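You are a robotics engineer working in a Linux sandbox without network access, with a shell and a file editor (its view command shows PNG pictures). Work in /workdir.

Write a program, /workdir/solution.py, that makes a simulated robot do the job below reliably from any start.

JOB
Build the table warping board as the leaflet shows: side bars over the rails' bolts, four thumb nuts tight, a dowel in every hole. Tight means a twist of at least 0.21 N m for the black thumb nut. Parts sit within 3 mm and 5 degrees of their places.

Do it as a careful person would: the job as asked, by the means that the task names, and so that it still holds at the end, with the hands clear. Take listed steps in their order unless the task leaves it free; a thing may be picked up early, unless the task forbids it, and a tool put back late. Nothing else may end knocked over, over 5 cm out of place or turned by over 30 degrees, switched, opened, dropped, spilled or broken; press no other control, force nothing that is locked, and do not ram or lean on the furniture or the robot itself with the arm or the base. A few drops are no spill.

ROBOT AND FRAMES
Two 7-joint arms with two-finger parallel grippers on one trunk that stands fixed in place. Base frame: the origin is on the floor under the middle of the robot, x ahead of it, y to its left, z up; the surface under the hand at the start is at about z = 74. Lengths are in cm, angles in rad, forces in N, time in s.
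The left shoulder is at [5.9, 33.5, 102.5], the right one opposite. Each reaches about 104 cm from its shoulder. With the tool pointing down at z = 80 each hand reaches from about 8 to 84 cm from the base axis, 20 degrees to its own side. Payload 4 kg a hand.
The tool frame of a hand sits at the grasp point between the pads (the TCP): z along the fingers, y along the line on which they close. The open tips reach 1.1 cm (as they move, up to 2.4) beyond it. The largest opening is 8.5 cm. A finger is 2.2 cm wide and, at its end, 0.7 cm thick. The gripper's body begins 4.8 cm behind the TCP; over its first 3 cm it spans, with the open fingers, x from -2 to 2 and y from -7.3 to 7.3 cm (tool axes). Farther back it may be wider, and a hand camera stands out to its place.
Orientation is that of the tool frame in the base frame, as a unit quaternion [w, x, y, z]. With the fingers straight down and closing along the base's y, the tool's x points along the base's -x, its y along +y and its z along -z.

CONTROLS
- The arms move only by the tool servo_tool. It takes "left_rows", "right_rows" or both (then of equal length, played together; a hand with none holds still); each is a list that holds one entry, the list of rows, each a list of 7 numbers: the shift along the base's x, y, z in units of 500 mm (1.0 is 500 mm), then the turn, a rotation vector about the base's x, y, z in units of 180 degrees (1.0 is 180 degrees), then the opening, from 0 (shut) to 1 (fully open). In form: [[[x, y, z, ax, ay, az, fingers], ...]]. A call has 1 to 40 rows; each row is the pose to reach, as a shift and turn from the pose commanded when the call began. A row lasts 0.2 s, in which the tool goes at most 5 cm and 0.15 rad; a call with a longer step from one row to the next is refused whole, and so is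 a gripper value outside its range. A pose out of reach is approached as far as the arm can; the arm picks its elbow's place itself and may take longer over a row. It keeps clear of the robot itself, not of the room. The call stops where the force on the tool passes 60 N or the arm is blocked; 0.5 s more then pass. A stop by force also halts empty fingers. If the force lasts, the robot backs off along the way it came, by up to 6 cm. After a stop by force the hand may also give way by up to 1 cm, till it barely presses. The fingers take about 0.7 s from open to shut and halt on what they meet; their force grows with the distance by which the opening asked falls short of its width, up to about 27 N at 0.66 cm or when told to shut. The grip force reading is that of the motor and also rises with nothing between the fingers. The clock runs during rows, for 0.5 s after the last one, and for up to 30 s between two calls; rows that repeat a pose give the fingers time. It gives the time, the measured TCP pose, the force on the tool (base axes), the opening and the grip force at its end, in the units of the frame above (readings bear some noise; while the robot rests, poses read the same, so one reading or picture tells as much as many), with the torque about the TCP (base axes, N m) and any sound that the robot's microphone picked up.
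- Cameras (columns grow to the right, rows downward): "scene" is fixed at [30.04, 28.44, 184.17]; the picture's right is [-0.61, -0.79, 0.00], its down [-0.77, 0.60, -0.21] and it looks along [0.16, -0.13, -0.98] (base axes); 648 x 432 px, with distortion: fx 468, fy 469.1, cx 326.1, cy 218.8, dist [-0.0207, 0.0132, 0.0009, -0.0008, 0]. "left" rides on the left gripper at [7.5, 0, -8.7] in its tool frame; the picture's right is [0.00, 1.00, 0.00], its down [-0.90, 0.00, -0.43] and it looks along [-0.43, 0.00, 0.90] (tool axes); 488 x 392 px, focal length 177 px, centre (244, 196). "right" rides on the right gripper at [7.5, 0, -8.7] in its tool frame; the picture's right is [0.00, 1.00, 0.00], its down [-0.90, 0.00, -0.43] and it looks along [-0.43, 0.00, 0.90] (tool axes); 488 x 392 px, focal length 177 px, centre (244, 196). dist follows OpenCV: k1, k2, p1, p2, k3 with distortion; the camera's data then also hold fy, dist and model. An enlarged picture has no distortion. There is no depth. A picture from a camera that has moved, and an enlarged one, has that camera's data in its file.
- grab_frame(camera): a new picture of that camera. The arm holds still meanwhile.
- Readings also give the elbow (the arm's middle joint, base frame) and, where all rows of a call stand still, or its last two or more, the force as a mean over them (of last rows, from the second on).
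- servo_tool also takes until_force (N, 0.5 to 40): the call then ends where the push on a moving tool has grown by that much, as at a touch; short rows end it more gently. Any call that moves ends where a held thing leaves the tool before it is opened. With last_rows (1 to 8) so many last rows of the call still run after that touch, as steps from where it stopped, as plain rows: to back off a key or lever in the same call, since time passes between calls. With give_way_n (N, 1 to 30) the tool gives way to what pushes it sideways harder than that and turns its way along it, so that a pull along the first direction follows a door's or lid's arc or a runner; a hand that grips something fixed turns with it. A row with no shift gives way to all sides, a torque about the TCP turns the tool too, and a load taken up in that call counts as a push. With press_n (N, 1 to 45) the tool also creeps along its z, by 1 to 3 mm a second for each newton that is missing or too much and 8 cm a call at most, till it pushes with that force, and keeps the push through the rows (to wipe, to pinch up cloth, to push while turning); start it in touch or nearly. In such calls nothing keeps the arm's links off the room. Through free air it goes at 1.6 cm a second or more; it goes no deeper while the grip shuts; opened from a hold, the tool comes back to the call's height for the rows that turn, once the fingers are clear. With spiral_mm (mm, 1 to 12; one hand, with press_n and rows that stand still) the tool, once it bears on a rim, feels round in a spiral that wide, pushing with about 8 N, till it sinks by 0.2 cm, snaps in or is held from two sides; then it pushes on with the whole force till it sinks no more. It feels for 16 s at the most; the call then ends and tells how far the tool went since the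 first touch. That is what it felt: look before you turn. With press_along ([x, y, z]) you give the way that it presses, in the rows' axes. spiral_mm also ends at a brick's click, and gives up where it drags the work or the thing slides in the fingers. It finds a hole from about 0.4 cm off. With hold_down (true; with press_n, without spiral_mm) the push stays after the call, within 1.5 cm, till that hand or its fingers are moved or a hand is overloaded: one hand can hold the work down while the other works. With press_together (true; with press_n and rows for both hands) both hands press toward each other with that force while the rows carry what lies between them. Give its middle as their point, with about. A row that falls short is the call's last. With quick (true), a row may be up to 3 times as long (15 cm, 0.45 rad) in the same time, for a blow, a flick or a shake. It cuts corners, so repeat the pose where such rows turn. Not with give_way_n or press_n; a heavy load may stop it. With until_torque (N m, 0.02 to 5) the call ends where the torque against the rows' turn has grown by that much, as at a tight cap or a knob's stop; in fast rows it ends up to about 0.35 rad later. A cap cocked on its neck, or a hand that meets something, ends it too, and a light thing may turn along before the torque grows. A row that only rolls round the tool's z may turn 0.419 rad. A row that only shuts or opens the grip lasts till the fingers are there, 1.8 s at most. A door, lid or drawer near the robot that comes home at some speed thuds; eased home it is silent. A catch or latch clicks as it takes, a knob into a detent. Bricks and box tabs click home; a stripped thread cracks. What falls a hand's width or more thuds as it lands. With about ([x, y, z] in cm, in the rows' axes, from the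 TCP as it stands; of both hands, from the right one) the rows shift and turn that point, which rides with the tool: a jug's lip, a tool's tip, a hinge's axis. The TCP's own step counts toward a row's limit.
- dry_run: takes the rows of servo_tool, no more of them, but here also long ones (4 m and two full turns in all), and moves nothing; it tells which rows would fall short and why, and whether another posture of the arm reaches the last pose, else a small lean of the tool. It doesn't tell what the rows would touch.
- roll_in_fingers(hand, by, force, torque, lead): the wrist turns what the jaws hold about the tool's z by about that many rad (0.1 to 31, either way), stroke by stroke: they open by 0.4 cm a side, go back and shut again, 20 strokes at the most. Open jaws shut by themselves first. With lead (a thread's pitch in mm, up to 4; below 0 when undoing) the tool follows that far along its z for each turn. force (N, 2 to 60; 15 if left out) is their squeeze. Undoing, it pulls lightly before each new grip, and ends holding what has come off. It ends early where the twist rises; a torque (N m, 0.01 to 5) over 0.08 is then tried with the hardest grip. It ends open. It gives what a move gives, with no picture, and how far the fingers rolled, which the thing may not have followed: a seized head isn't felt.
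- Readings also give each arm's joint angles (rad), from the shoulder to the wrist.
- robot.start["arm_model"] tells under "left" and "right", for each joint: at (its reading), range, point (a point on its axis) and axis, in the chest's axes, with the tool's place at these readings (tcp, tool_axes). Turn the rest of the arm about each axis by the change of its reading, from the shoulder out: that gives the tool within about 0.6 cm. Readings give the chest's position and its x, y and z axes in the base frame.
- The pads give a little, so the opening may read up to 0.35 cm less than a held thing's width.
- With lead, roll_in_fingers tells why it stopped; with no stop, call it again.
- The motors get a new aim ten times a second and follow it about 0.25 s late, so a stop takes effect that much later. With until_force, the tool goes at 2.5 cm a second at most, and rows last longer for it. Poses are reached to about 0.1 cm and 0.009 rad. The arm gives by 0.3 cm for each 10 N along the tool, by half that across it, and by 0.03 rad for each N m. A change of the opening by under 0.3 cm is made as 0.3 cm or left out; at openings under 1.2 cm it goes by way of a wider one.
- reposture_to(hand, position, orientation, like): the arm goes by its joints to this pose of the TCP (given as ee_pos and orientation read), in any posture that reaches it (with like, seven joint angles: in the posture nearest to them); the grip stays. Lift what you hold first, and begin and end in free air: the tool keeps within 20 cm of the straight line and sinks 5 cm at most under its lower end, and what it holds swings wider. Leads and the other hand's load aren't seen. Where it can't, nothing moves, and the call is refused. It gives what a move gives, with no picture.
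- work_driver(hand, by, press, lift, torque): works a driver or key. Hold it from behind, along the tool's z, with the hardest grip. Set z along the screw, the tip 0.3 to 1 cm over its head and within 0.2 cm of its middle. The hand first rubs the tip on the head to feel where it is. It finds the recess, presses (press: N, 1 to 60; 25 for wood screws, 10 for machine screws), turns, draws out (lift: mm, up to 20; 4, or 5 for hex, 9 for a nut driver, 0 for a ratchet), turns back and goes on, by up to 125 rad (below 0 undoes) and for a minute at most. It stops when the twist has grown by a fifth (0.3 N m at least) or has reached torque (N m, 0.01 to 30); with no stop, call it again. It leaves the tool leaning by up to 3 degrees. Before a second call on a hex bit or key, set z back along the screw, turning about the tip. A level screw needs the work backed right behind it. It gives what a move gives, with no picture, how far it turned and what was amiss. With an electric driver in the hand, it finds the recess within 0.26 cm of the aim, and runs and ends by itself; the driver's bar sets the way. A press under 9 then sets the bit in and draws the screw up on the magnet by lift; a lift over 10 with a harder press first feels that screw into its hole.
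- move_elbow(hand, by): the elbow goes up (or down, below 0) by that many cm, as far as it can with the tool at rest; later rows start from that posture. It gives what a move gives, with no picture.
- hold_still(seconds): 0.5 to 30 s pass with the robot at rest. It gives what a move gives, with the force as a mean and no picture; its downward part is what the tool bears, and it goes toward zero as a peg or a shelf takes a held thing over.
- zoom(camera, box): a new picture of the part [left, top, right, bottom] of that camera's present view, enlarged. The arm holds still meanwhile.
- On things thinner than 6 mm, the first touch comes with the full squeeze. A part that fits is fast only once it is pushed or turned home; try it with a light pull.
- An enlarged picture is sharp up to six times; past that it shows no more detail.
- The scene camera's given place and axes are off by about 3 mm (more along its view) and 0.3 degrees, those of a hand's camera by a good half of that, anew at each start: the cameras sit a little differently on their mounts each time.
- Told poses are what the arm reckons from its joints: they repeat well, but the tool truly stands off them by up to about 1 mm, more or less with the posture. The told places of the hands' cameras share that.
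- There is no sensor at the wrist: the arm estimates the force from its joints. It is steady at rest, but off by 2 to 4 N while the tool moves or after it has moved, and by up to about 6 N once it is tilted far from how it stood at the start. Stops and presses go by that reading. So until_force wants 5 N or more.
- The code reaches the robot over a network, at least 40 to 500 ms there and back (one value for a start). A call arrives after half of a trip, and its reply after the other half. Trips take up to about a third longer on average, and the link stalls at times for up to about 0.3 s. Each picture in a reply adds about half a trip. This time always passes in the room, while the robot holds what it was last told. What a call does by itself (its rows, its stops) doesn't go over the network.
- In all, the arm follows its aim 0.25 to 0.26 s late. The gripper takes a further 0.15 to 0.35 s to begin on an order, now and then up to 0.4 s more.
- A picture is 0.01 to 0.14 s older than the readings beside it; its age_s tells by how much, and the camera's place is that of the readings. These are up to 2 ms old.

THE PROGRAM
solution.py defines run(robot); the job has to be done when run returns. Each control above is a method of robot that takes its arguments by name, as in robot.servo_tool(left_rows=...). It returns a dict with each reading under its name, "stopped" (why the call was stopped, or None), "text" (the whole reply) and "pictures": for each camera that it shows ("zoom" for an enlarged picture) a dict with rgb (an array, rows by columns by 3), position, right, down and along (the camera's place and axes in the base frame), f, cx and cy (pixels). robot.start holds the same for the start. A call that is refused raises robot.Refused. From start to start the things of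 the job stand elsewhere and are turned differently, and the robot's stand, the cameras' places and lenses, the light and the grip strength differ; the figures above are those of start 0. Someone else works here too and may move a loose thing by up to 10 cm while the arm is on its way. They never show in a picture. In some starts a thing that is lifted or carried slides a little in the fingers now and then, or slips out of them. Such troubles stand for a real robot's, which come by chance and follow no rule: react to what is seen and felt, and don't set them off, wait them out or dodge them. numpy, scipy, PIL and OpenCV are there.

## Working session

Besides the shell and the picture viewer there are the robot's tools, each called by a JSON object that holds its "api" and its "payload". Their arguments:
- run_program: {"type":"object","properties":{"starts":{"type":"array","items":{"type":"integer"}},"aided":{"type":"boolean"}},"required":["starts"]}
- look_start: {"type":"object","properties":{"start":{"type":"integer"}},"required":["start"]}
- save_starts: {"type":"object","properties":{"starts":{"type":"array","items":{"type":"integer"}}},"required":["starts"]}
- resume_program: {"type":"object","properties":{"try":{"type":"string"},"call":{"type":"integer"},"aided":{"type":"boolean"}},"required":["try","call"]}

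Start 0 reads:
clock: 0.0
left_ee_pos: [48.49, 24.51, 102.58]
left_orientation: [0.0, 0.0, 1.0, 0.0]
left_ft_force: [0.0, 0.0, 0.0]
left_moment: [0.0, 0.0, 0.0]
left_gripper_width: 8.52
left_grasp_force: 0.1
left_joint angles: [-0.192, 0.374, -0.553, 1.524, 0.201, 1.302, 2.758]
left_elbow: [20.6, 36.49, 141.8]
right_ee_pos: [50.5, -20.05, 103.37]
right_orientation: [0.0, 0.0, 1.0, 0.0]
right_ft_force: [0.0, 0.0, 0.0]
right_moment: [0.0, 0.0, 0.0]
right_gripper_width: 8.52
right_grasp_force: 0.1
right_joint angles: [-0.241, 0.517, -0.86, 1.398, 0.389, 1.401, 2.524]
right_elbow: [25.59, -38.61, 139.29]
chest position: [-0.0, 0.01, 102.5]
chest axes: [[1.0, 0.0, 0.0], [0.0, 1.0, 0.0], [0.0, 0.0, 1.0]]
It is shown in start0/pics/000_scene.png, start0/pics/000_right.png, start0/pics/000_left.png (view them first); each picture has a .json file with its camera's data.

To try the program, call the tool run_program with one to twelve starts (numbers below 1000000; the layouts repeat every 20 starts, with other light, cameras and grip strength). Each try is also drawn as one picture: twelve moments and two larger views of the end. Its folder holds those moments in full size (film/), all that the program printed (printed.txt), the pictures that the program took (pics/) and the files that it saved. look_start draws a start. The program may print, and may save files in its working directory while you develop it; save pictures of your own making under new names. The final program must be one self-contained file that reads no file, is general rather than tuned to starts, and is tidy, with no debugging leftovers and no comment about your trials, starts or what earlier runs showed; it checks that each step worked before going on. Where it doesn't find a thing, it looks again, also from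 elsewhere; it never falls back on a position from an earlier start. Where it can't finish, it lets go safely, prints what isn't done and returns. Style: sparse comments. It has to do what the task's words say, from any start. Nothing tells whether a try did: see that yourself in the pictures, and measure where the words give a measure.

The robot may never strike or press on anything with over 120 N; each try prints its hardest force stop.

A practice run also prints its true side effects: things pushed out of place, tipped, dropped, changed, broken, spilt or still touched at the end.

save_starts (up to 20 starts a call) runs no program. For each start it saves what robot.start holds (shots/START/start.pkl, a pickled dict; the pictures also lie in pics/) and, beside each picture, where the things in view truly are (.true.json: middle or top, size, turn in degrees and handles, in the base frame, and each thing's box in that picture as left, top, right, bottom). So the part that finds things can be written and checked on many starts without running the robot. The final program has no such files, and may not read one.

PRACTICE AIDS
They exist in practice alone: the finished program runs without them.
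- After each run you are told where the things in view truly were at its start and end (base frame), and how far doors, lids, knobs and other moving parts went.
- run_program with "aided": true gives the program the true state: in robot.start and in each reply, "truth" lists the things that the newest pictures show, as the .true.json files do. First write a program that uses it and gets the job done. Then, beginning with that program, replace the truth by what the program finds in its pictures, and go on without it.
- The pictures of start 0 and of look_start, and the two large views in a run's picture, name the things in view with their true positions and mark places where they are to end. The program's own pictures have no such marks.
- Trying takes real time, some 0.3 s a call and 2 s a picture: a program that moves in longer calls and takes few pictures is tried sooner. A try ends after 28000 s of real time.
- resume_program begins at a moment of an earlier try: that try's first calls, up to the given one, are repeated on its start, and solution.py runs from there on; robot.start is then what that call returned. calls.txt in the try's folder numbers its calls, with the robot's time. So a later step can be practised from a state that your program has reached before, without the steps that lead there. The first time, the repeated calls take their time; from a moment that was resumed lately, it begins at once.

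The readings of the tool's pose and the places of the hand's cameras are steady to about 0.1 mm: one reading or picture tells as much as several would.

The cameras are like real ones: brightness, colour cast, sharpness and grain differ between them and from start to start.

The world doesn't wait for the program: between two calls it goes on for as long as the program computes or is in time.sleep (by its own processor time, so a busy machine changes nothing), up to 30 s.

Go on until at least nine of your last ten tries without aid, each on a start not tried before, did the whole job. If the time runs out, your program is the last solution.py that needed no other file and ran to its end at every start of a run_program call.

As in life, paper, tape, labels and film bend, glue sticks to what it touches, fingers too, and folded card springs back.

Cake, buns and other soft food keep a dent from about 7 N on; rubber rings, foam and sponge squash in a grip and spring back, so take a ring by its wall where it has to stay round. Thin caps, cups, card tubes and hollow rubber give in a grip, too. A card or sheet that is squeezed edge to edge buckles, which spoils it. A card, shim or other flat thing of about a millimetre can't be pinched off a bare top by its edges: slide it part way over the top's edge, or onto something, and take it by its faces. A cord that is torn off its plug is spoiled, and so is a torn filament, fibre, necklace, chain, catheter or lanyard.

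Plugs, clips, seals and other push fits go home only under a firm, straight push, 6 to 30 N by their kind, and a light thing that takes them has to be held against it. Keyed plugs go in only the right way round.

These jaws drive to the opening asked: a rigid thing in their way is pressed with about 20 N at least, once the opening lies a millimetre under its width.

```bash
cd /workdir; ls -laR . | head -50; cat start0/pics/*.json | head -150; nproc; free -g; python3 -V
```

```text
.:
total 16
drwxr-xr-x  4 agent agent 4096 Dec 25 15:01 .
drwxr-xr-x 22 root  root  4096 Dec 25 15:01 ..
drwxr-xr-x  2 agent agent 4096 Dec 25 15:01 pics
drwxr-xr-x  3 agent agent 4096 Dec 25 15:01 start0

./pics:
total 8
drwxr-xr-x 2 agent agent 4096 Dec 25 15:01 .
drwxr-xr-x 4 agent agent 4096 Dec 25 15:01 ..

./start0:
total 12
drwxr-xr-x 3 agent agent 4096 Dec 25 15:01 .
drwxr-xr-x 4 agent agent 4096 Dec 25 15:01 ..
drwxr-xr-x 2 agent agent 4096 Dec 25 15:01 pics

./start0/pics:
total 1012
drwxr-xr-x 2 agent agent   4096 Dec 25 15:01 .
drwxr-xr-x 3 agent agent   4096 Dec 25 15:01 ..
-rw-r--r-- 1 agent agent    192 Jan  1  1970 000_left.json
-rw-r--r-- 1 agent agent 323258 Jan  1  1970 000_left.png
-rw-r--r-- 1 agent agent    192 Jan  1  1970 000_right.json
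-rw-r--r-- 1 agent agent 315810 Jan  1  1970 000_right.png
-rw-r--r-- 1 agent agent    275 Jan  1  1970 000_scene.json
-rw-r--r-- 1 agent agent 372597 Jan  1  1970 000_scene.png
{"position": [40.97, 24.52, 111.43], "right": [-0.0014, 1.0, 0.0005], "down": [0.9031, 0.0011, 0.4293], "along": [0.4293, 0.0011, -0.9031], "f": 177.3, "cx": 244.0, "cy": 196.0, "age_s": 0.02}{"position": [42.93, -20.08, 112.11], "right": [-0.0017, 1.0, 0.0012], "down": [0.9027, 0.001, 0.4304], "along": [0.4304, 0.0018, -0.9027], "f": 177.3, "cx": 244.0, "cy": 196.0, "age_s": 0.03}{"position": [30.04, 28.44, 184.17], "right": [-0.6111, -0.7916, 0.0], "down": [-0.7745, 0.5979, -0.2066], "along": [0.1635, -0.1263, -0.9784], "f": 468.0, "cx": 326.1, "cy": 218.8, "fy": 469.1, "dist": [-0.0207, 0.0132, 0.0009, -0.0008, 0], "model": "radial", "age_s": 0.11}2
               total        used        free      shared  buff/cache   available
Mem:               3           0           3           0           0           3
Swap:              0           0           0
Python 3.13.15
```

View /workdir/start0/pics/000_scene.png

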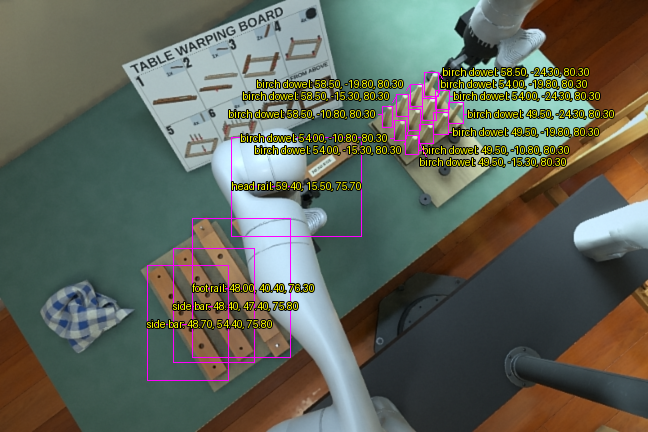

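View /workdir/start0/pics/000_right.png

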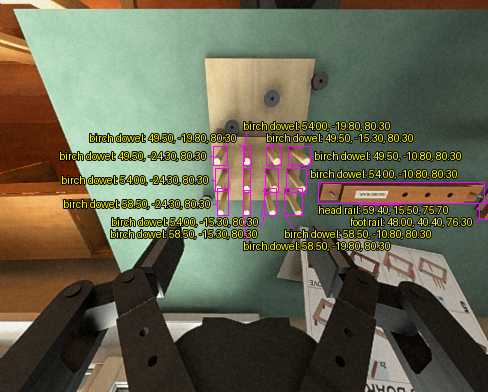

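View /workdir/start0/pics/000_left.png

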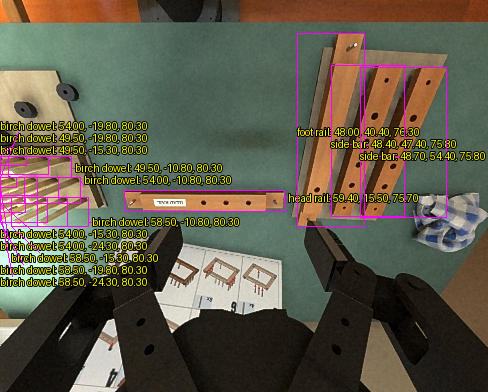

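{"api": "save_starts", "payload": {"starts": [0,1,2,3,4,5,6,7,8,9,10,11,12,13,14,15,16,17,18,19]}}

```text
shots/0: start.pkl, pics/000_scene.true.json, pics/000_right.true.json, pics/000_left.true.json
shots/1: start.pkl, pics/000_scene.true.json, pics/000_right.true.json, pics/000_left.true.json
shots/2: start.pkl, pics/000_scene.true.json, pics/000_right.true.json, pics/000_left.true.json
shots/3: start.pkl, pics/000_scene.true.json, pics/000_right.true.json, pics/000_left.true.json
shots/4: start.pkl, pics/000_scene.true.json, pics/000_right.true.json, pics/000_left.true.json
shots/5: start.pkl, pics/000_scene.true.json, pics/000_right.true.json, pics/000_left.true.json
shots/6: start.pkl, pics/000_scene.true.json, pics/000_right.true.json, pics/000_left.true.json
shots/7: start.pkl, pics/000_scene.true.json, pics/000_right.true.json, pics/000_left.true.json
shots/8: start.pkl, pics/000_scene.true.json, pics/000_right.true.json, pics/000_left.true.json
shots/9: start.pkl, pics/000_scene.true.json, pics/000_right.true.json, pics/000_left.true.json
shots/10: start.pkl, pics/000_scene.true.json, pics/000_right.true.json, pics/000_left.true.json
shots/11: start.pkl, pics/000_scene.true.json, pics/000_right.true.json, pics/000_left.true.json
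shots/12: start.pkl, pics/000_scene.true.json, pics/000_right.true.json, pics/000_left.true.json
shots/13: start.pkl, pics/000_scene.true.json, pics/000_right.true.json, pics/000_left.true.json
shots/14: start.pkl, pics/000_scene.true.json, pics/000_right.true.json, pics/000_left.true.json
shots/15: start.pkl, pics/000_scene.true.json, pics/000_right.true.json, pics/000_left.true.json
shots/16: start.pkl, pics/000_scene.true.json, pics/000_right.true.json, pics/000_left.true.json
shots/17: start.pkl, pics/000_scene.true.json, pics/000_right.true.json, pics/000_left.true.json
shots/18: start.pkl, pics/000_scene.true.json, pics/000_right.true.json, pics/000_left.true.json
shots/19: start.pkl, pics/000_scene.true.json, pics/000_right.true.json, pics/000_left.true.json
```

{"api": "look_start", "payload": {"start": 1}}

```text
clock: 0.0
left_ee_pos: [45.48, 6.83, 106.37]
left_orientation: [0.0, -0.001, 1.0, 0.0]
left_ft_force: [0.0, 0.0, 0.0]
left_moment: [0.0, 0.0, 0.0]
left_gripper_width: 8.51
left_grasp_force: 0.0
left_joint angles: [0.368, 0.421, -0.342, 1.293, 0.138, 1.45, 2.442]
left_elbow: [21.99, 27.4, 141.0]
right_ee_pos: [52.56, -37.54, 99.49]
right_orientation: [0.0, 0.0, 1.0, 0.0]
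right_ft_force: [0.0, 0.0, 0.0]
right_moment: [0.0, 0.0, 0.0]
right_gripper_width: 8.51
right_grasp_force: 0.0
right_joint angles: [0.625, 0.668, 1.281, 1.518, -0.642, 1.433, -2.456]
right_elbow: [28.1, -18.3, 135.11]
chest position: [-0.01, 0.01, 102.47]
chest axes: [[1.0, 0.0004, 0.0], [-0.0004, 1.0, 0.0], [0.0, 0.0, 1.0]]
pictures: runs/002_start1/pics/000_scene.png, runs/002_start1/pics/000_right.png, runs/002_start1/pics/000_left.png
```

```bash
cd /workdir; ls -R shots/0 runs; cat shots/0/pics/000_scene.true.json; echo; cat shots/0/pics/000_right.true.json; echo; python3 -c "
import pickle
s=pickle.load(open('shots/0/start.pkl','rb'))
for k,v in s.items():
    if k=='pictures':
        for c,p in v.items(): print(c,{a:(b.shape if a=='rgb' else b) for a,b in p.items()})
    else: print(k,v)
"; pip list 2>/dev/null
```

```text
runs:
002_start1

runs/002_start1:
pics

runs/002_start1/pics:
000_left.json
000_left.png
000_right.json
000_right.png
000_scene.json
000_scene.png

shots/0:
pics
start.pkl

shots/0/pics:
000_left.json
000_left.png
000_left.true.json
000_right.json
000_right.png
000_right.true.json
000_scene.json
000_scene.png
000_scene.true.json
{"time_s": 0.0, "things": [{"name": "head rail", "centre": [59.4, 15.5, 75.7], "size": [36.0, 4.0, 3.4], "yaw": -90.0, "tilt": 0, "foot_top_z": [74.0, 77.4], "box": [231, 137, 361, 236]}, {"name": "foot rail", "centre": [48.0, 40.4, 76.3], "size": [36.0, 4.0, 3.4], "yaw": -3.0, "tilt": 0, "foot_top_z": [74.6, 78.0], "box": [192, 218, 290, 357]}, {"name": "side bar", "centre": [48.4, 47.4, 75.8], "size": [4.0, 28.0, 2.4], "yaw": -93.0, "tilt": 0, "foot_top_z": [74.6, 77.0], "box": [173, 248, 254, 362]}, {"name": "side bar", "centre": [48.7, 54.4, 75.8], "size": [4.0, 28.0, 2.4], "yaw": -93.0, "tilt": 0, "foot_top_z":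 [74.6, 77.0], "box": [147, 265, 228, 380]}, {"name": "birch dowel", "centre": [49.5, -10.8, 80.3], "size": [1.2, 1.2, 11.0], "yaw": -90.0, "tilt": 0, "foot_top_z": [74.8, 85.8], "box": [405, 135, 418, 154]}, {"name": "birch dowel", "centre": [49.5, -15.3, 80.3], "size": [1.2, 1.2, 11.0], "yaw": -90.0, "tilt": 0, "foot_top_z": [74.8, 85.8], "box": [419, 124, 433, 143]}, {"name": "birch dowel", "centre": [49.5, -19.8, 80.3], "size": [1.2, 1.2, 11.0], "yaw": -90.0, "tilt": 0, "foot_top_z": [74.8, 85.8], "box": [433, 112, 448, 134]}, {"name": "birch dowel", "centre": [49.5, -24.3, 80.3], "size": [1.2, 1.2, 11.0], "yaw": -90.0, "tilt": 0, "foot_top_z": [74.8, 85.8], "box": [448, 102, 463, 123]}, {"name": "birch dowel", "centre": [54.0, -10.8, 80.3], "size": [1.2, 1.2, 11.0], "yaw": -90.0, "tilt": 0, "foot_top_z": [74.8, 85.8], "box": [394, 120, 405, 140]}, {"name": "birch dowel", "centre": [54.0, -15.3, 80.3], "size": [1.2, 1.2, 11.0], "yaw": -90.0, "tilt": 0, "foot_top_z": [74.8, 85.8], "box": [408, 109, 420, 130]}, {"name": "birch dowel", "centre": [54.0, -19.8, 80.3], "size": [1.2, 1.2, 11.0], "yaw": -90.0, "tilt": 0, "foot_top_z": [74.8, 85.8], "box": [422, 98, 436, 120]}, {"name": "birch dowel", "centre": [54.0, -24.3, 80.3], "size": [1.2, 1.2, 11.0], "yaw": -90.0, "tilt": 0, "foot_top_z": [74.8, 85.8], "box": [435, 90, 449, 109]}, {"name": "birch dowel", "centre": [58.5, -10.8, 80.3], "size": [1.2, 1.2, 11.0], "yaw": -90.0, "tilt": 0, "foot_top_z": [74.8, 85.8], "box": [382, 106, 392, 127]}, {"name": "birch dowel", "centre": [58.5, -15.3, 80.3], "size": [1.2, 1.2, 11.0], "yaw": -90.0, "tilt": 0, "foot_top_z": [74.8, 85.8], "box": [396, 94, 408, 116]}, {"name": "birch dowel", "centre": [58.5, -19.8, 80.3], "size": [1.2, 1.2, 11.0], "yaw": -90.0, "tilt": 0, "foot_top_z":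 [74.8, 85.8], "box": [410, 84, 422, 106]}, {"name": "birch dowel", "centre": [58.5, -24.3, 80.3], "size": [1.2, 1.2, 11.0], "yaw": -90.0, "tilt": 0, "foot_top_z": [74.8, 85.8], "box": [424, 72, 438, 96]}]}
{"time_s": 0.0, "things": [{"name": "head rail", "centre": [59.4, 15.5, 75.7], "size": [36.0, 4.0, 3.4], "yaw": -90.0, "tilt": 0, "foot_top_z": [74.0, 77.4], "box": [318, 182, 484, 203]}, {"name": "foot rail", "centre": [48.0, 40.4, 76.3], "size": [36.0, 4.0, 3.4], "yaw": -3.0, "tilt": 0, "foot_top_z": [74.6, 78.0], "box": [479, 203, 488, 219]}, {"name": "side bar", "centre": [48.4, 47.4, 75.8], "size": [4.0, 28.0, 2.4], "yaw": -93.0, "tilt": 0, "foot_top_z": [74.6, 77.0]}, {"name": "side bar", "centre": [48.7, 54.4, 75.8], "size": [4.0, 28.0, 2.4], "yaw": -93.0, "tilt": 0, "foot_top_z": [74.6, 77.0]}, {"name": "birch dowel", "centre": [49.5, -10.8, 80.3], "size": [1.2, 1.2, 11.0], "yaw": -90.0, "tilt": 0, "foot_top_z": [74.8, 85.8], "box": [288, 146, 310, 165]}, {"name": "birch dowel", "centre": [49.5, -15.3, 80.3], "size": [1.2, 1.2, 11.0], "yaw": -90.0, "tilt": 0, "foot_top_z": [74.8, 85.8], "box": [266, 146, 281, 165]}, {"name": "birch dowel", "centre": [49.5, -19.8, 80.3], "size": [1.2, 1.2, 11.0], "yaw": -90.0, "tilt": 0, "foot_top_z": [74.8, 85.8], "box": [243, 146, 251, 165]}, {"name": "birch dowel", "centre": [49.5, -24.3, 80.3], "size": [1.2, 1.2, 11.0], "yaw": -90.0, "tilt": 0, "foot_top_z": [74.8, 85.8], "box": [213, 146, 227, 165]}, {"name": "birch dowel", "centre": [54.0, -10.8, 80.3], "size": [1.2, 1.2, 11.0], "yaw": -90.0, "tilt": 0, "foot_top_z": [74.8, 85.8], "box": [286, 168, 306, 192]}, {"name": "birch dowel", "centre": [54.0, -15.3, 80.3], "size": [1.2, 1.2, 11.0], "yaw": -90.0, "tilt": 0, "foot_top_z": [74.8, 85.8], "box": [265, 168, 278, 192]},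 {"name": "birch dowel", "centre": [54.0, -19.8, 80.3], "size": [1.2, 1.2, 11.0], "yaw": -90.0, "tilt": 0, "foot_top_z": [74.8, 85.8], "box": [243, 168, 250, 192]}, {"name": "birch dowel", "centre": [54.0, -24.3, 80.3], "size": [1.2, 1.2, 11.0], "yaw": -90.0, "tilt": 0, "foot_top_z": [74.8, 85.8], "box": [215, 168, 228, 191]}, {"name": "birch dowel", "centre": [58.5, -10.8, 80.3], "size": [1.2, 1.2, 11.0], "yaw": -90.0, "tilt": 0, "foot_top_z": [74.8, 85.8], "box": [284, 188, 302, 215]}, {"name": "birch dowel", "centre": [58.5, -15.3, 80.3], "size": [1.2, 1.2, 11.0], "yaw": -90.0, "tilt": 0, "foot_top_z": [74.8, 85.8], "box": [264, 188, 276, 215]}, {"name": "birch dowel", "centre": [58.5, -19.8, 80.3], "size": [1.2, 1.2, 11.0], "yaw": -90.0, "tilt": 0, "foot_top_z": [74.8, 85.8], "box": [243, 190, 250, 215]}, {"name": "birch dowel", "centre": [58.5, -24.3, 80.3], "size": [1.2, 1.2, 11.0], "yaw": -90.0, "tilt": 0, "foot_top_z": [74.8, 85.8], "box": [217, 188, 228, 215]}]}
stopped None
text clock: 0.0
left_ee_pos: [48.49, 24.51, 102.58]
left_orientation: [0.0, 0.0, 1.0, 0.0]
left_ft_force: [0.0, 0.0, 0.0]
left_moment: [0.0, 0.0, 0.0]
left_gripper_width: 8.52
left_grasp_force: 0.1
left_joint angles: [-0.192, 0.374, -0.553, 1.524, 0.201, 1.302, 2.758]
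left_elbow: [20.6, 36.49, 141.8]
right_ee_pos: [50.5, -20.05, 103.37]
right_orientation: [0.0, 0.0, 1.0, 0.0]
right_ft_force: [0.0, 0.0, 0.0]
right_moment: [0.0, 0.0, 0.0]
right_gripper_width: 8.52
right_grasp_force: 0.1
right_joint angles: [-0.241, 0.517, -0.86, 1.398, 0.389, 1.401, 2.524]
right_elbow: [25.59, -38.61, 139.29]
chest position: [-0.0, 0.01, 102.5]
chest axes: [[1.0, 0.0, 0.0], [0.0, 1.0, 0.0], [0.0, 0.0, 1.0]]
clock 0.0
left_ee_pos [48.49, 24.51, 102.58]
left_orientation [0.0, 0.0, 1.0, 0.0]
left_ft_force [0.0, 0.0, 0.0]
left_moment [0.0, 0.0, 0.0]
left_gripper_width 8.52
left_grasp_force 0.1
left_joint angles [-0.192, 0.374, -0.553, 1.524, 0.201, 1.302, 2.758]
left_elbow [20.6, 36.49, 141.8]
right_ee_pos [50.5, -20.05, 103.37]
right_orientation [0.0, 0.0, 1.0, 0.0]
right_ft_force [0.0, 0.0, 0.0]
right_moment [0.0, 0.0, 0.0]
right_gripper_width 8.52
right_grasp_force 0.1
right_joint angles [-0.241, 0.517, -0.86, 1.398, 0.389, 1.401, 2.524]
right_elbow [25.59, -38.61, 139.29]
chest position [-0.0, 0.01, 102.5]
chest axes [[1.0, 0.0, 0.0], [0.0, 1.0, 0.0], [0.0, 0.0, 1.0]]
scene {'position': array([ 30.04,  28.44, 184.17]), 'right': array([-0.6111, -0.7916,  0.    ]), 'down': array([-0.7745,  0.5979, -0.2066]), 'along': array([ 0.1635, -0.1263, -0.9784]), 'f': 468.0, 'cx': 326.1, 'cy': 218.8, 'fy': 469.1, 'dist': array([-0.0207,  0.0132,  0.0009, -0.0008,  0.    ]), 'model': 'radial', 'age_s': 0.11, 'rgb': (432, 648, 3)}
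right {'position': array([ 42.93, -20.08, 112.11]), 'right': array([-0.0017,  1.    ,  0.0012]), 'down': array([0.9027, 0.001 , 0.4304]), 'along': array([ 0.4304,  0.0018, -0.9027]), 'f': 177.3, 'cx': 244.0, 'cy': 196.0, 'age_s': 0.03, 'rgb': (392, 488, 3)}
left {'position': array([ 40.97,  24.52, 111.43]), 'right': array([-1.4e-03,  1.0e+00,  5.0e-04]), 'down': array([0.9031, 0.0011, 0.4293]), 'along': array([ 0.4293,  0.0011, -0.9031]), 'f': 177.3, 'cx': 244.0, 'cy': 196.0, 'age_s': 0.02, 'rgb': (392, 488, 3)}
arm_model {'left': {'at': [-0.19251, 0.37315, -0.55414, 1.52367, 0.20001, 1.30236, 2.75727], 'range': [[-3.05433, 3.05433], [-2.19911, 2.19911], [-3.05433, 3.05433], [0.03491, 2.53073], [-3.05433, 3.05433], [-2.04204, 2.04204], [-3.05433, 3.05433]], 'point': [[6.0, 33.0, -12.84], [5.9, 33.53, 0.0], [13.3, 35.62, 19.59], [20.63, 36.49, 39.3], [39.05, 28.37, 33.89], [48.51, 24.53, 31.07], [48.5, 24.51, 14.33]], 'axis': [[0.0, 0.0, -1.0], [-0.1913, 0.9815, 0.0], [0.3578, 0.0697, 0.9312], [0.3183, 0.9284, -0.1918], [0.8938, -0.3613, -0.2657], [0.3747, 0.9271, -0.0002], [-0.0006, 0.0001, -1.0]], 'slides': [False, False, False, False, False, False, False], 'tcp': [48.49, 24.51, 0.12], 'tool_axes': [[-1.0, -0.0002, 0.0006], [-0.0002, 1.0, 0.0], [-0.0006, 0.0001, -1.0]]}, 'right': {'at': [-0.24068, 0.51592, -0.86062, 1.39749, 0.38886, 1.40202, 2.52305], 'range': [[-3.05433, 3.05433], [-2.19911, 2.19911], [-3.05433, 3.05433], [0.03491, 2.53073], [-3.05433, 3.05433], [-2.04204, 2.04204], [-3.05433, 3.05433]], 'point': [[6.0, -33.0, -12.84], [5.87, -33.52, 0.0], [15.8, -36.61, 18.3], [25.57, -38.58, 36.84], [42.0, -26.16, 33.6], [50.5, -20.08, 31.83], [50.5, -20.06, 15.09]], 'axis': [[0.0, 0.0, 1.0], [0.2383, 0.9712, 0.0], [-0.4791, 0.1176, -0.8699], [-0.4852, 0.7904, 0.374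], [-0.8031, -0.572, 0.1668], [-0.5801, 0.8146, 0.0002], [-0.0008, -0.0008, 1.0]], 'slides': [False, False, False, False, False, False, False], 'tcp': [50.51, -20.05, 0.88], 'tool_axes': [[-1.0, -0.0004, -0.0008], [-0.0004, 1.0, 0.0008], [0.0008, 0.0008, -1.0]]}}
```

View /workdir/runs/002_start1/pics/000_scene.png

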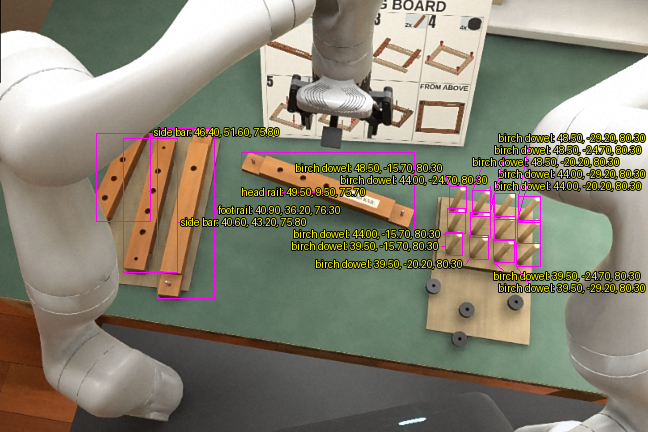

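```bash
cd /workdir; mkdir -p tmp; cat > tmp/sheet.py <<'E'
import pickle,numpy as np,json
from PIL import Image,ImageDraw
for k in range(0,20,6):
    W=Image.new('RGB',(648*3,432*2))
    for i in range(k,min(k+6,20)):
        s=pickle.load(open(f'shots/{i}/start.pkl','rb'))
        im=Image.fromarray(s['pictures']['scene']['rgb']); ImageDraw.Draw(im).text((5,5),str(i),fill='yellow')
        W.paste(im,(648*((i-k)%3),432*((i-k)//3)))
    W.save(f'tmp/sheet{k}.png')
for i in range(20):
    s=pickle.load(open(f'shots/{i}/start.pkl','rb'))
    p=s['pictures']['scene']
    print(i,'cam',p['position'],p['along'],p['f'],p['rgb'].shape,'L',s['left_ee_pos'],s['left_orientation'],'R',s['right_ee_pos'],s['chest position'])
    T={}
    for c in ['scene','left','right']:
        for t in json.load(open(f'shots/{i}/pics/000_{c}.true.json'))['things']:
            T[(t['name'],tuple(t['centre']))]=t
    d=[t for t in T.values() if t['name']=='birch dowel']
    for t in T.values():
        if t['name']!='birch dowel': print('    ',t['name'],t['centre'],t['size'],t['yaw'],t['tilt'],t['foot_top_z'])
    print('    dowels',len(d),np.mean([t['centre'] for t in d],0).round(1),set(t['yaw'] for t in d),set(tuple(t['size']) for t in d))
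E
python3 tmp/sheet.py
```

```text
0 cam [ 30.04  28.44 184.17] [ 0.1635 -0.1263 -0.9784] 468.0 (432, 648, 3) L [48.49, 24.51, 102.58] [0.0, 0.0, 1.0, 0.0] R [50.5, -20.05, 103.37] [-0.0, 0.01, 102.5]
     head rail [59.4, 15.5, 75.7] [36.0, 4.0, 3.4] -90.0 0 [74.0, 77.4]
     foot rail [48.0, 40.4, 76.3] [36.0, 4.0, 3.4] -3.0 0 [74.6, 78.0]
     side bar [48.4, 47.4, 75.8] [4.0, 28.0, 2.4] -93.0 0 [74.6, 77.0]
     side bar [48.7, 54.4, 75.8] [4.0, 28.0, 2.4] -93.0 0 [74.6, 77.0]
    dowels 12 [ 54.  -17.6  80.3] {-90.0} {(1.2, 1.2, 11.0)}
1 cam [  1.16   1.5  178.68] [ 0.3718  0.0574 -0.9265] 566.6 (432, 648, 3) L [45.48, 6.83, 106.37] [0.0, -0.001, 1.0, 0.0] R [52.56, -37.54, 99.49] [-0.01, 0.01, 102.47]
     head rail [49.5, 9.5, 75.7] [36.0, 4.0, 3.4] -102.0 0 [74.0, 77.4]
     foot rail [40.9, 36.2, 76.3] [36.0, 4.0, 3.4] 3.0 0 [74.6, 78.0]
     side bar [40.6, 43.2, 75.8] [4.0, 28.0, 2.4] -87.0 0 [74.6, 77.0]
     side bar [46.4, 51.6, 75.8] [4.0, 28.0, 2.4] 84.0 0 [74.6, 77.0]
    dowels 12 [ 44.  -22.4  80.3] {-90.0} {(1.2, 1.2, 11.0)}
2 cam [  7.76  39.09 216.92] [ 0.198  -0.1428 -0.9697] 566.6 (432, 648, 3) L [47.36, 26.68, 108.15] [0.0, -0.001, 1.0, 0.0] R [42.46, -17.65, 107.1] [-0.01, 0.01, 102.48]
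     head rail [49.5, 16.9, 75.7] [36.0, 4.0, 3.4] -94.0 0 [74.0, 77.4]
     foot rail [40.3, 45.5, 76.3] [36.0, 4.0, 3.4] 8.0 0 [74.6, 78.0]
     side bar [39.3, 52.5, 75.8] [4.0, 28.0, 2.4] -82.0 0 [74.6, 77.0]
     side bar [38.4, 59.4, 75.8] [4.0, 28.0, 2.4] -82.0 0 [74.6, 77.0]
    dowels 12 [ 44.  -12.5  80.3] {-90.0} {(1.2, 1.2, 11.0)}
3 cam [  6.44  39.11 215.17] [ 0.2621 -0.1786 -0.9484] 566.6 (432, 648, 3) L [52.17, 15.27, 99.38] [0.0, -0.001, 1.0, 0.0] R [49.55, -22.38, 101.94] [-0.02, 0.01, 102.5]
     head rail [57.4, 15.7, 75.7] [36.0, 4.0, 3.4] -108.0 0 [74.0, 77.4]
     foot rail [46.7, 40.6, 76.3] [36.0, 4.0, 3.4] 3.0 0 [74.6, 78.0]
     side bar [46.3, 47.6, 75.8] [4.0, 28.0, 2.4] -87.0 0 [74.6, 77.0]
     side bar [47.0, 56.8, 75.8] [4.0, 28.0, 2.4] -77.0 0 [74.6, 77.0]
    dowels 12 [ 49.1 -16.8  80.3] {-90.0} {(1.2, 1.2, 11.0)}
4 cam [ 18.92  -8.39 178.75] [ 0.2592  0.1866 -0.9476] 494.0 (432, 648, 3) L [42.92, 16.53, 108.84] [0.0, -0.001, 1.0, 0.0] R [49.11, -23.3, 101.24] [0.0, 0.01, 102.47]
     head rail [57.4, 14.1, 75.7] [36.0, 4.0, 3.4] 79.0 0 [74.0, 77.4]
     foot rail [54.9, 41.4, 76.3] [36.0, 4.0, 3.4] -1.0 0 [74.6, 78.0]
     side bar [55.1, 48.4, 75.8] [4.0, 28.0, 2.4] -91.0 0 [74.6, 77.0]
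     side bar [55.2, 55.4, 75.8] [4.0, 28.0, 2.4] -91.0 0 [74.6, 77.0]
    dowels 12 [ 54.  -17.4  80.3] {-90.0} {(1.2, 1.2, 11.0)}
5 cam [ 19.51 -10.85 180.78] [ 0.1952  0.2069 -0.9587] 449.0 (432, 648, 3) L [48.36, 24.76, 103.32] [0.0, -0.001, 1.0, 0.0] R [49.76, -21.82, 101.58] [0.0, -0.01, 102.48]
     head rail [50.3, 19.8, 75.7] [36.0, 4.0, 3.4] -83.0 0 [74.0, 77.4]
     foot rail [42.4, 48.9, 76.3] [36.0, 4.0, 3.4] -4.0 0 [74.6, 78.0]
     side bar [42.9, 55.9, 75.8] [4.0, 28.0, 2.4] -94.0 0 [74.6, 77.0]
     side bar [43.3, 62.9, 75.8] [4.0, 28.0, 2.4] -94.0 0 [74.6, 77.0]
    dowels 12 [ 44.  -12.5  80.3] {-90.0} {(1.2, 1.2, 11.0)}
6 cam [  8.94   2.74 181.15] [ 0.3314  0.0318 -0.9429] 566.6 (432, 648, 3) L [45.29, 7.93, 103.35] [0.0, -0.001, 1.0, 0.0] R [48.28, -24.94, 101.81] [0.0, 0.01, 102.46]
     head rail [54.9, 7.1, 75.7] [36.0, 4.0, 3.4] -84.0 0 [74.0, 77.4]
     foot rail [45.8, 36.0, 76.3] [36.0, 4.0, 3.4] 2.0 0 [74.6, 78.0]
     side bar [45.5, 43.1, 75.8] [4.0, 28.0, 2.4] -88.0 0 [74.6, 77.0]
     side bar [45.3, 50.1, 75.8] [4.0, 28.0, 2.4] -88.0 0 [74.6, 77.0]
    dowels 12 [ 49.  -22.4  80.3] {-90.0} {(1.2, 1.2, 11.0)}
7 cam [ 21.16  -8.12 182.13] [ 0.1817  0.1423 -0.973 ] 479.7 (432, 648, 3) L [50.7, 19.47, 101.28] [-0.001, 0.0, 1.0, 0.0] R [51.24, -28.36, 99.85] [0.02, 0.01, 102.48]
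     head rail [52.0, 11.7, 75.7] [36.0, 4.0, 3.4] -121.0 0 [74.0, 77.4]
     foot rail [45.2, 35.9, 76.3] [36.0, 4.0, 3.4] -3.0 0 [74.6, 78.0]
     side bar [45.6, 42.9, 75.8] [4.0, 28.0, 2.4] -93.0 0 [74.6, 77.0]
     side bar [45.2, 52.8, 75.8] [4.0, 28.0, 2.4] 95.0 0 [74.6, 77.0]
    dowels 12 [ 49.  -22.6  80.3] {-90.0} {(1.2, 1.2, 11.0)}
8 cam [ 22.01  14.96 183.29] [ 0.1578  0.0337 -0.9869] 530.1 (432, 648, 3) L [44.54, 31.12, 108.67] [0.001, 0.0, 1.0, 0.0] R [51.6, -16.95, 104.3] [0.02, -0.0, 102.45]
     head rail [50.0, 22.9, 75.7] [36.0, 4.0, 3.4] -89.0 0 [74.0, 77.4]
     foot rail [42.5, 50.9, 76.3] [36.0, 4.0, 3.4] 3.0 0 [74.6, 78.0]
     side bar [42.2, 58.0, 75.8] [4.0, 28.0, 2.4] -87.0 0 [74.6, 77.0]
     side bar [41.9, 65.0, 75.8] [4.0, 28.0, 2.4] -87.0 0 [74.6, 77.0]
    dowels 12 [44.9 -7.1 80.3] {-92.0} {(1.2, 1.2, 11.0)}
9 cam [ 29.83   0.97 184.38] [ 0.1656  0.0649 -0.984 ] 505.4 (432, 648, 3) L [44.15, 12.91, 104.53] [0.0, 0.0, 1.0, 0.0] R [46.29, -28.48, 102.54] [-0.0, -0.01, 102.47]
     head rail [59.5, 11.0, 75.7] [36.0, 4.0, 3.4] -115.0 0 [74.0, 77.4]
     foot rail [48.0, 41.3, 76.3] [36.0, 4.0, 3.4] -3.0 0 [74.6, 78.0]
     side bar [48.3, 48.3, 75.8] [4.0, 28.0, 2.4] -93.0 0 [74.6, 77.0]
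     side bar [48.7, 55.3, 75.8] [4.0, 28.0, 2.4] -93.0 0 [74.6, 77.0]
    dowels 12 [ 54.  -17.4  80.3] {-90.0} {(1.2, 1.2, 11.0)}
10 cam [ 10.23 -36.4  168.03] [ 0.2829  0.3974 -0.8729] 487.6 (432, 648, 3) L [43.93, 13.46, 105.16] [0.001, 0.0, 1.0, 0.0] R [49.52, -22.39, 99.09] [-0.01, -0.01, 102.47]
     head rail [50.3, 15.7, 75.7] [36.0, 4.0, 3.4] -86.0 0 [74.0, 77.4]
     foot rail [42.2, 42.0, 76.3] [36.0, 4.0, 3.4] 5.0 0 [74.6, 78.0]
     side bar [41.5, 49.0, 75.8] [4.0, 28.0, 2.4] -85.0 0 [74.6, 77.0]
     side bar [40.1, 59.0, 75.8] [4.0, 28.0, 2.4] 89.0 0 [74.6, 77.0]
    dowels 12 [ 44.  -17.4  80.3] {-90.0} {(1.2, 1.2, 11.0)}
11 cam [ -5.24  35.52 214.35] [ 0.3014 -0.121  -0.9458] 566.6 (432, 648, 3) L [47.97, 25.56, 106.47] [0.0, -0.001, 1.0, -0.001] R [44.08, -13.06, 106.03] [0.02, -0.01, 102.49]
     head rail [50.0, 16.6, 75.7] [36.0, 4.0, 3.4] -91.0 0 [74.0, 77.4]
     foot rail [36.7, 46.0, 76.3] [36.0, 4.0, 3.4] -8.0 0 [74.6, 78.0]
     side bar [37.7, 53.0, 75.8] [4.0, 28.0, 2.4] -98.0 0 [74.6, 77.0]
     side bar [35.9, 60.8, 75.8] [4.0, 28.0, 2.4] 81.0 0 [74.6, 77.0]
    dowels 12 [ 44.  -12.5  80.3] {-90.0} {(1.2, 1.2, 11.0)}
12 cam [ 22.55 -11.34 182.79] [ 0.1777  0.1818 -0.9671] 490.5 (432, 648, 3) L [44.17, 12.71, 105.7] [0.0, 0.0, 1.0, 0.0] R [49.56, -22.31, 104.2] [0.01, -0.0, 102.46]
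     head rail [55.4, 12.7, 75.7] [36.0, 4.0, 3.4] -94.0 0 [74.0, 77.4]
     foot rail [43.3, 37.2, 76.3] [36.0, 4.0, 3.4] -4.0 0 [74.6, 78.0]
     side bar [43.8, 44.2, 75.8] [4.0, 28.0, 2.4] -94.0 0 [74.6, 77.0]
     side bar [44.3, 51.1, 75.8] [4.0, 28.0, 2.4] -94.0 0 [74.6, 77.0]
    dowels 12 [ 50.5 -21.7  80.3] {-90.0} {(1.2, 1.2, 11.0)}
13 cam [ 16.92   2.37 184.23] [ 0.1777  0.0802 -0.9808] 541.1 (432, 648, 3) L [50.03, 21.06, 102.3] [0.0, -0.001, 1.0, -0.001] R [50.21, -20.93, 102.03] [0.01, -0.01, 102.47]
     head rail [50.5, 11.8, 75.7] [36.0, 4.0, 3.4] -91.0 0 [74.0, 77.4]
     foot rail [45.0, 42.8, 76.3] [36.0, 4.0, 3.4] -4.0 0 [74.6, 78.0]
     side bar [45.6, 49.8, 75.8] [4.0, 28.0, 2.4] -94.0 0 [74.6, 77.0]
     side bar [46.1, 56.7, 75.8] [4.0, 28.0, 2.4] -94.0 0 [74.6, 77.0]
    dowels 12 [ 44.  -17.4  80.3] {-90.0} {(1.2, 1.2, 11.0)}
14 cam [  7.79  84.59 155.52] [ 0.3669 -0.5351 -0.761 ] 395.4 (432, 648, 3) L [46.03, 28.92, 106.82] [0.001, 0.0, 1.0, 0.0] R [45.2, -8.38, 103.9] [-0.02, -0.01, 102.48]
     head rail [54.8, 25.5, 75.7] [36.0, 4.0, 3.4] -87.0 0 [74.0, 77.4]
     foot rail [44.7, 50.0, 76.3] [36.0, 4.0, 3.4] 179.0 0 [74.6, 78.0]
     side bar [42.6, 58.4, 75.8] [4.0, 28.0, 2.4] -87.0 0 [74.6, 77.0]
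     side bar [42.2, 65.4, 75.8] [4.0, 28.0, 2.4] -87.0 0 [74.6, 77.0]
    dowels 12 [49.  -7.6 80.3] {-90.0} {(1.2, 1.2, 11.0)}
15 cam [ 15.5   17.29 184.12] [ 0.2444 -0.0016 -0.9697] 566.6 (432, 648, 3) L [48.2, 25.11, 107.11] [0.0, -0.001, 1.0, 0.0] R [51.9, -16.06, 100.16] [0.0, 0.01, 102.49]
     head rail [49.1, 22.1, 75.7] [36.0, 4.0, 3.4] -93.0 0 [74.0, 77.4]
     foot rail [44.7, 49.0, 76.3] [36.0, 4.0, 3.4] 2.0 0 [74.6, 78.0]
     side bar [44.4, 56.0, 75.8] [4.0, 28.0, 2.4] -88.0 0 [74.6, 77.0]
     side bar [44.2, 63.0, 75.8] [4.0, 28.0, 2.4] -88.0 0 [74.6, 77.0]
    dowels 12 [ 44.  -12.5  80.3] {-90.0} {(1.2, 1.2, 11.0)}
16 cam [ 19.82 125.07 155.72] [ 0.1658 -0.8078 -0.5657] 566.6 (432, 648, 3) L [49.15, 23.1, 101.64] [0.0, 0.001, 1.0, 0.001] R [47.19, -26.99, 108.66] [-0.01, -0.0, 102.49]
     head rail [49.3, 16.8, 75.7] [36.0, 4.0, 3.4] -88.0 0 [74.0, 77.4]
     foot rail [38.9, 41.7, 76.3] [36.0, 4.0, 3.4] 1.0 0 [74.6, 78.0]
     side bar [38.7, 48.7, 75.8] [4.0, 28.0, 2.4] -89.0 0 [74.6, 77.0]
     side bar [38.5, 55.7, 75.8] [4.0, 28.0, 2.4] -89.0 0 [74.6, 77.0]
    dowels 12 [ 44.  -17.4  80.3] {-90.0} {(1.2, 1.2, 11.0)}
17 cam [-28.73 -35.57 182.97] [ 0.5286  0.3449 -0.7757] 566.6 (432, 648, 3) L [49.46, 22.59, 101.02] [0.0, -0.001, 1.0, 0.0] R [52.47, -14.34, 102.82] [0.01, 0.0, 102.47]
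     head rail [54.6, 21.9, 75.7] [36.0, 4.0, 3.4] -89.0 0 [74.0, 77.4]
     foot rail [43.0, 46.7, 76.3] [36.0, 4.0, 3.4] -2.0 0 [74.6, 78.0]
     side bar [43.3, 53.7, 75.8] [4.0, 28.0, 2.4] -92.0 0 [74.6, 77.0]
     side bar [43.6, 60.7, 75.8] [4.0, 28.0, 2.4] -92.0 0 [74.6, 77.0]
    dowels 12 [ 51.  -13.2  80.3] {-82.0} {(1.2, 1.2, 11.0)}
18 cam [ 24.4   22.64 186.18] [ 0.2625  0.0244 -0.9646] 566.6 (432, 648, 3) L [48.37, 24.73, 99.67] [0.0, 0.0, 1.0, 0.0] R [45.5, -6.88, 108.44] [0.01, 0.0, 102.47]
     head rail [60.0, 27.5, 75.7] [36.0, 4.0, 3.4] -83.0 0 [74.0, 77.4]
     foot rail [57.0, 53.5, 76.3] [36.0, 4.0, 3.4] 2.0 0 [74.6, 78.0]
     side bar [56.7, 60.5, 75.8] [4.0, 28.0, 2.4] -88.0 0 [74.6, 77.0]
     side bar [56.5, 67.5, 75.8] [4.0, 28.0, 2.4] -88.0 0 [74.6, 77.0]
    dowels 12 [55.7 -7.7 80.3] {-89.0} {(1.2, 1.2, 11.0)}
19 cam [  2.84  45.45 215.3 ] [ 0.2541 -0.1814 -0.95  ] 566.6 (432, 648, 3) L [50.04, 21.32, 101.06] [0.001, -0.001, 1.0, 0.0] R [52.75, -12.98, 103.16] [-0.01, 0.01, 102.46]
     head rail [48.2, 20.1, 75.7] [36.0, 4.0, 3.4] 88.0 0 [74.0, 77.4]
     foot rail [46.4, 46.1, 76.3] [36.0, 4.0, 3.4] 178.0 0 [74.6, 78.0]
     side bar [45.4, 53.9, 75.8] [4.0, 28.0, 2.4] -90.0 0 [74.6, 77.0]
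     side bar [40.0, 63.4, 75.8] [4.0, 28.0, 2.4] 87.0 0 [74.6, 77.0]
    dowels 12 [ 44.  -12.5  80.3] {-90.0} {(1.2, 1.2, 11.0)}
```

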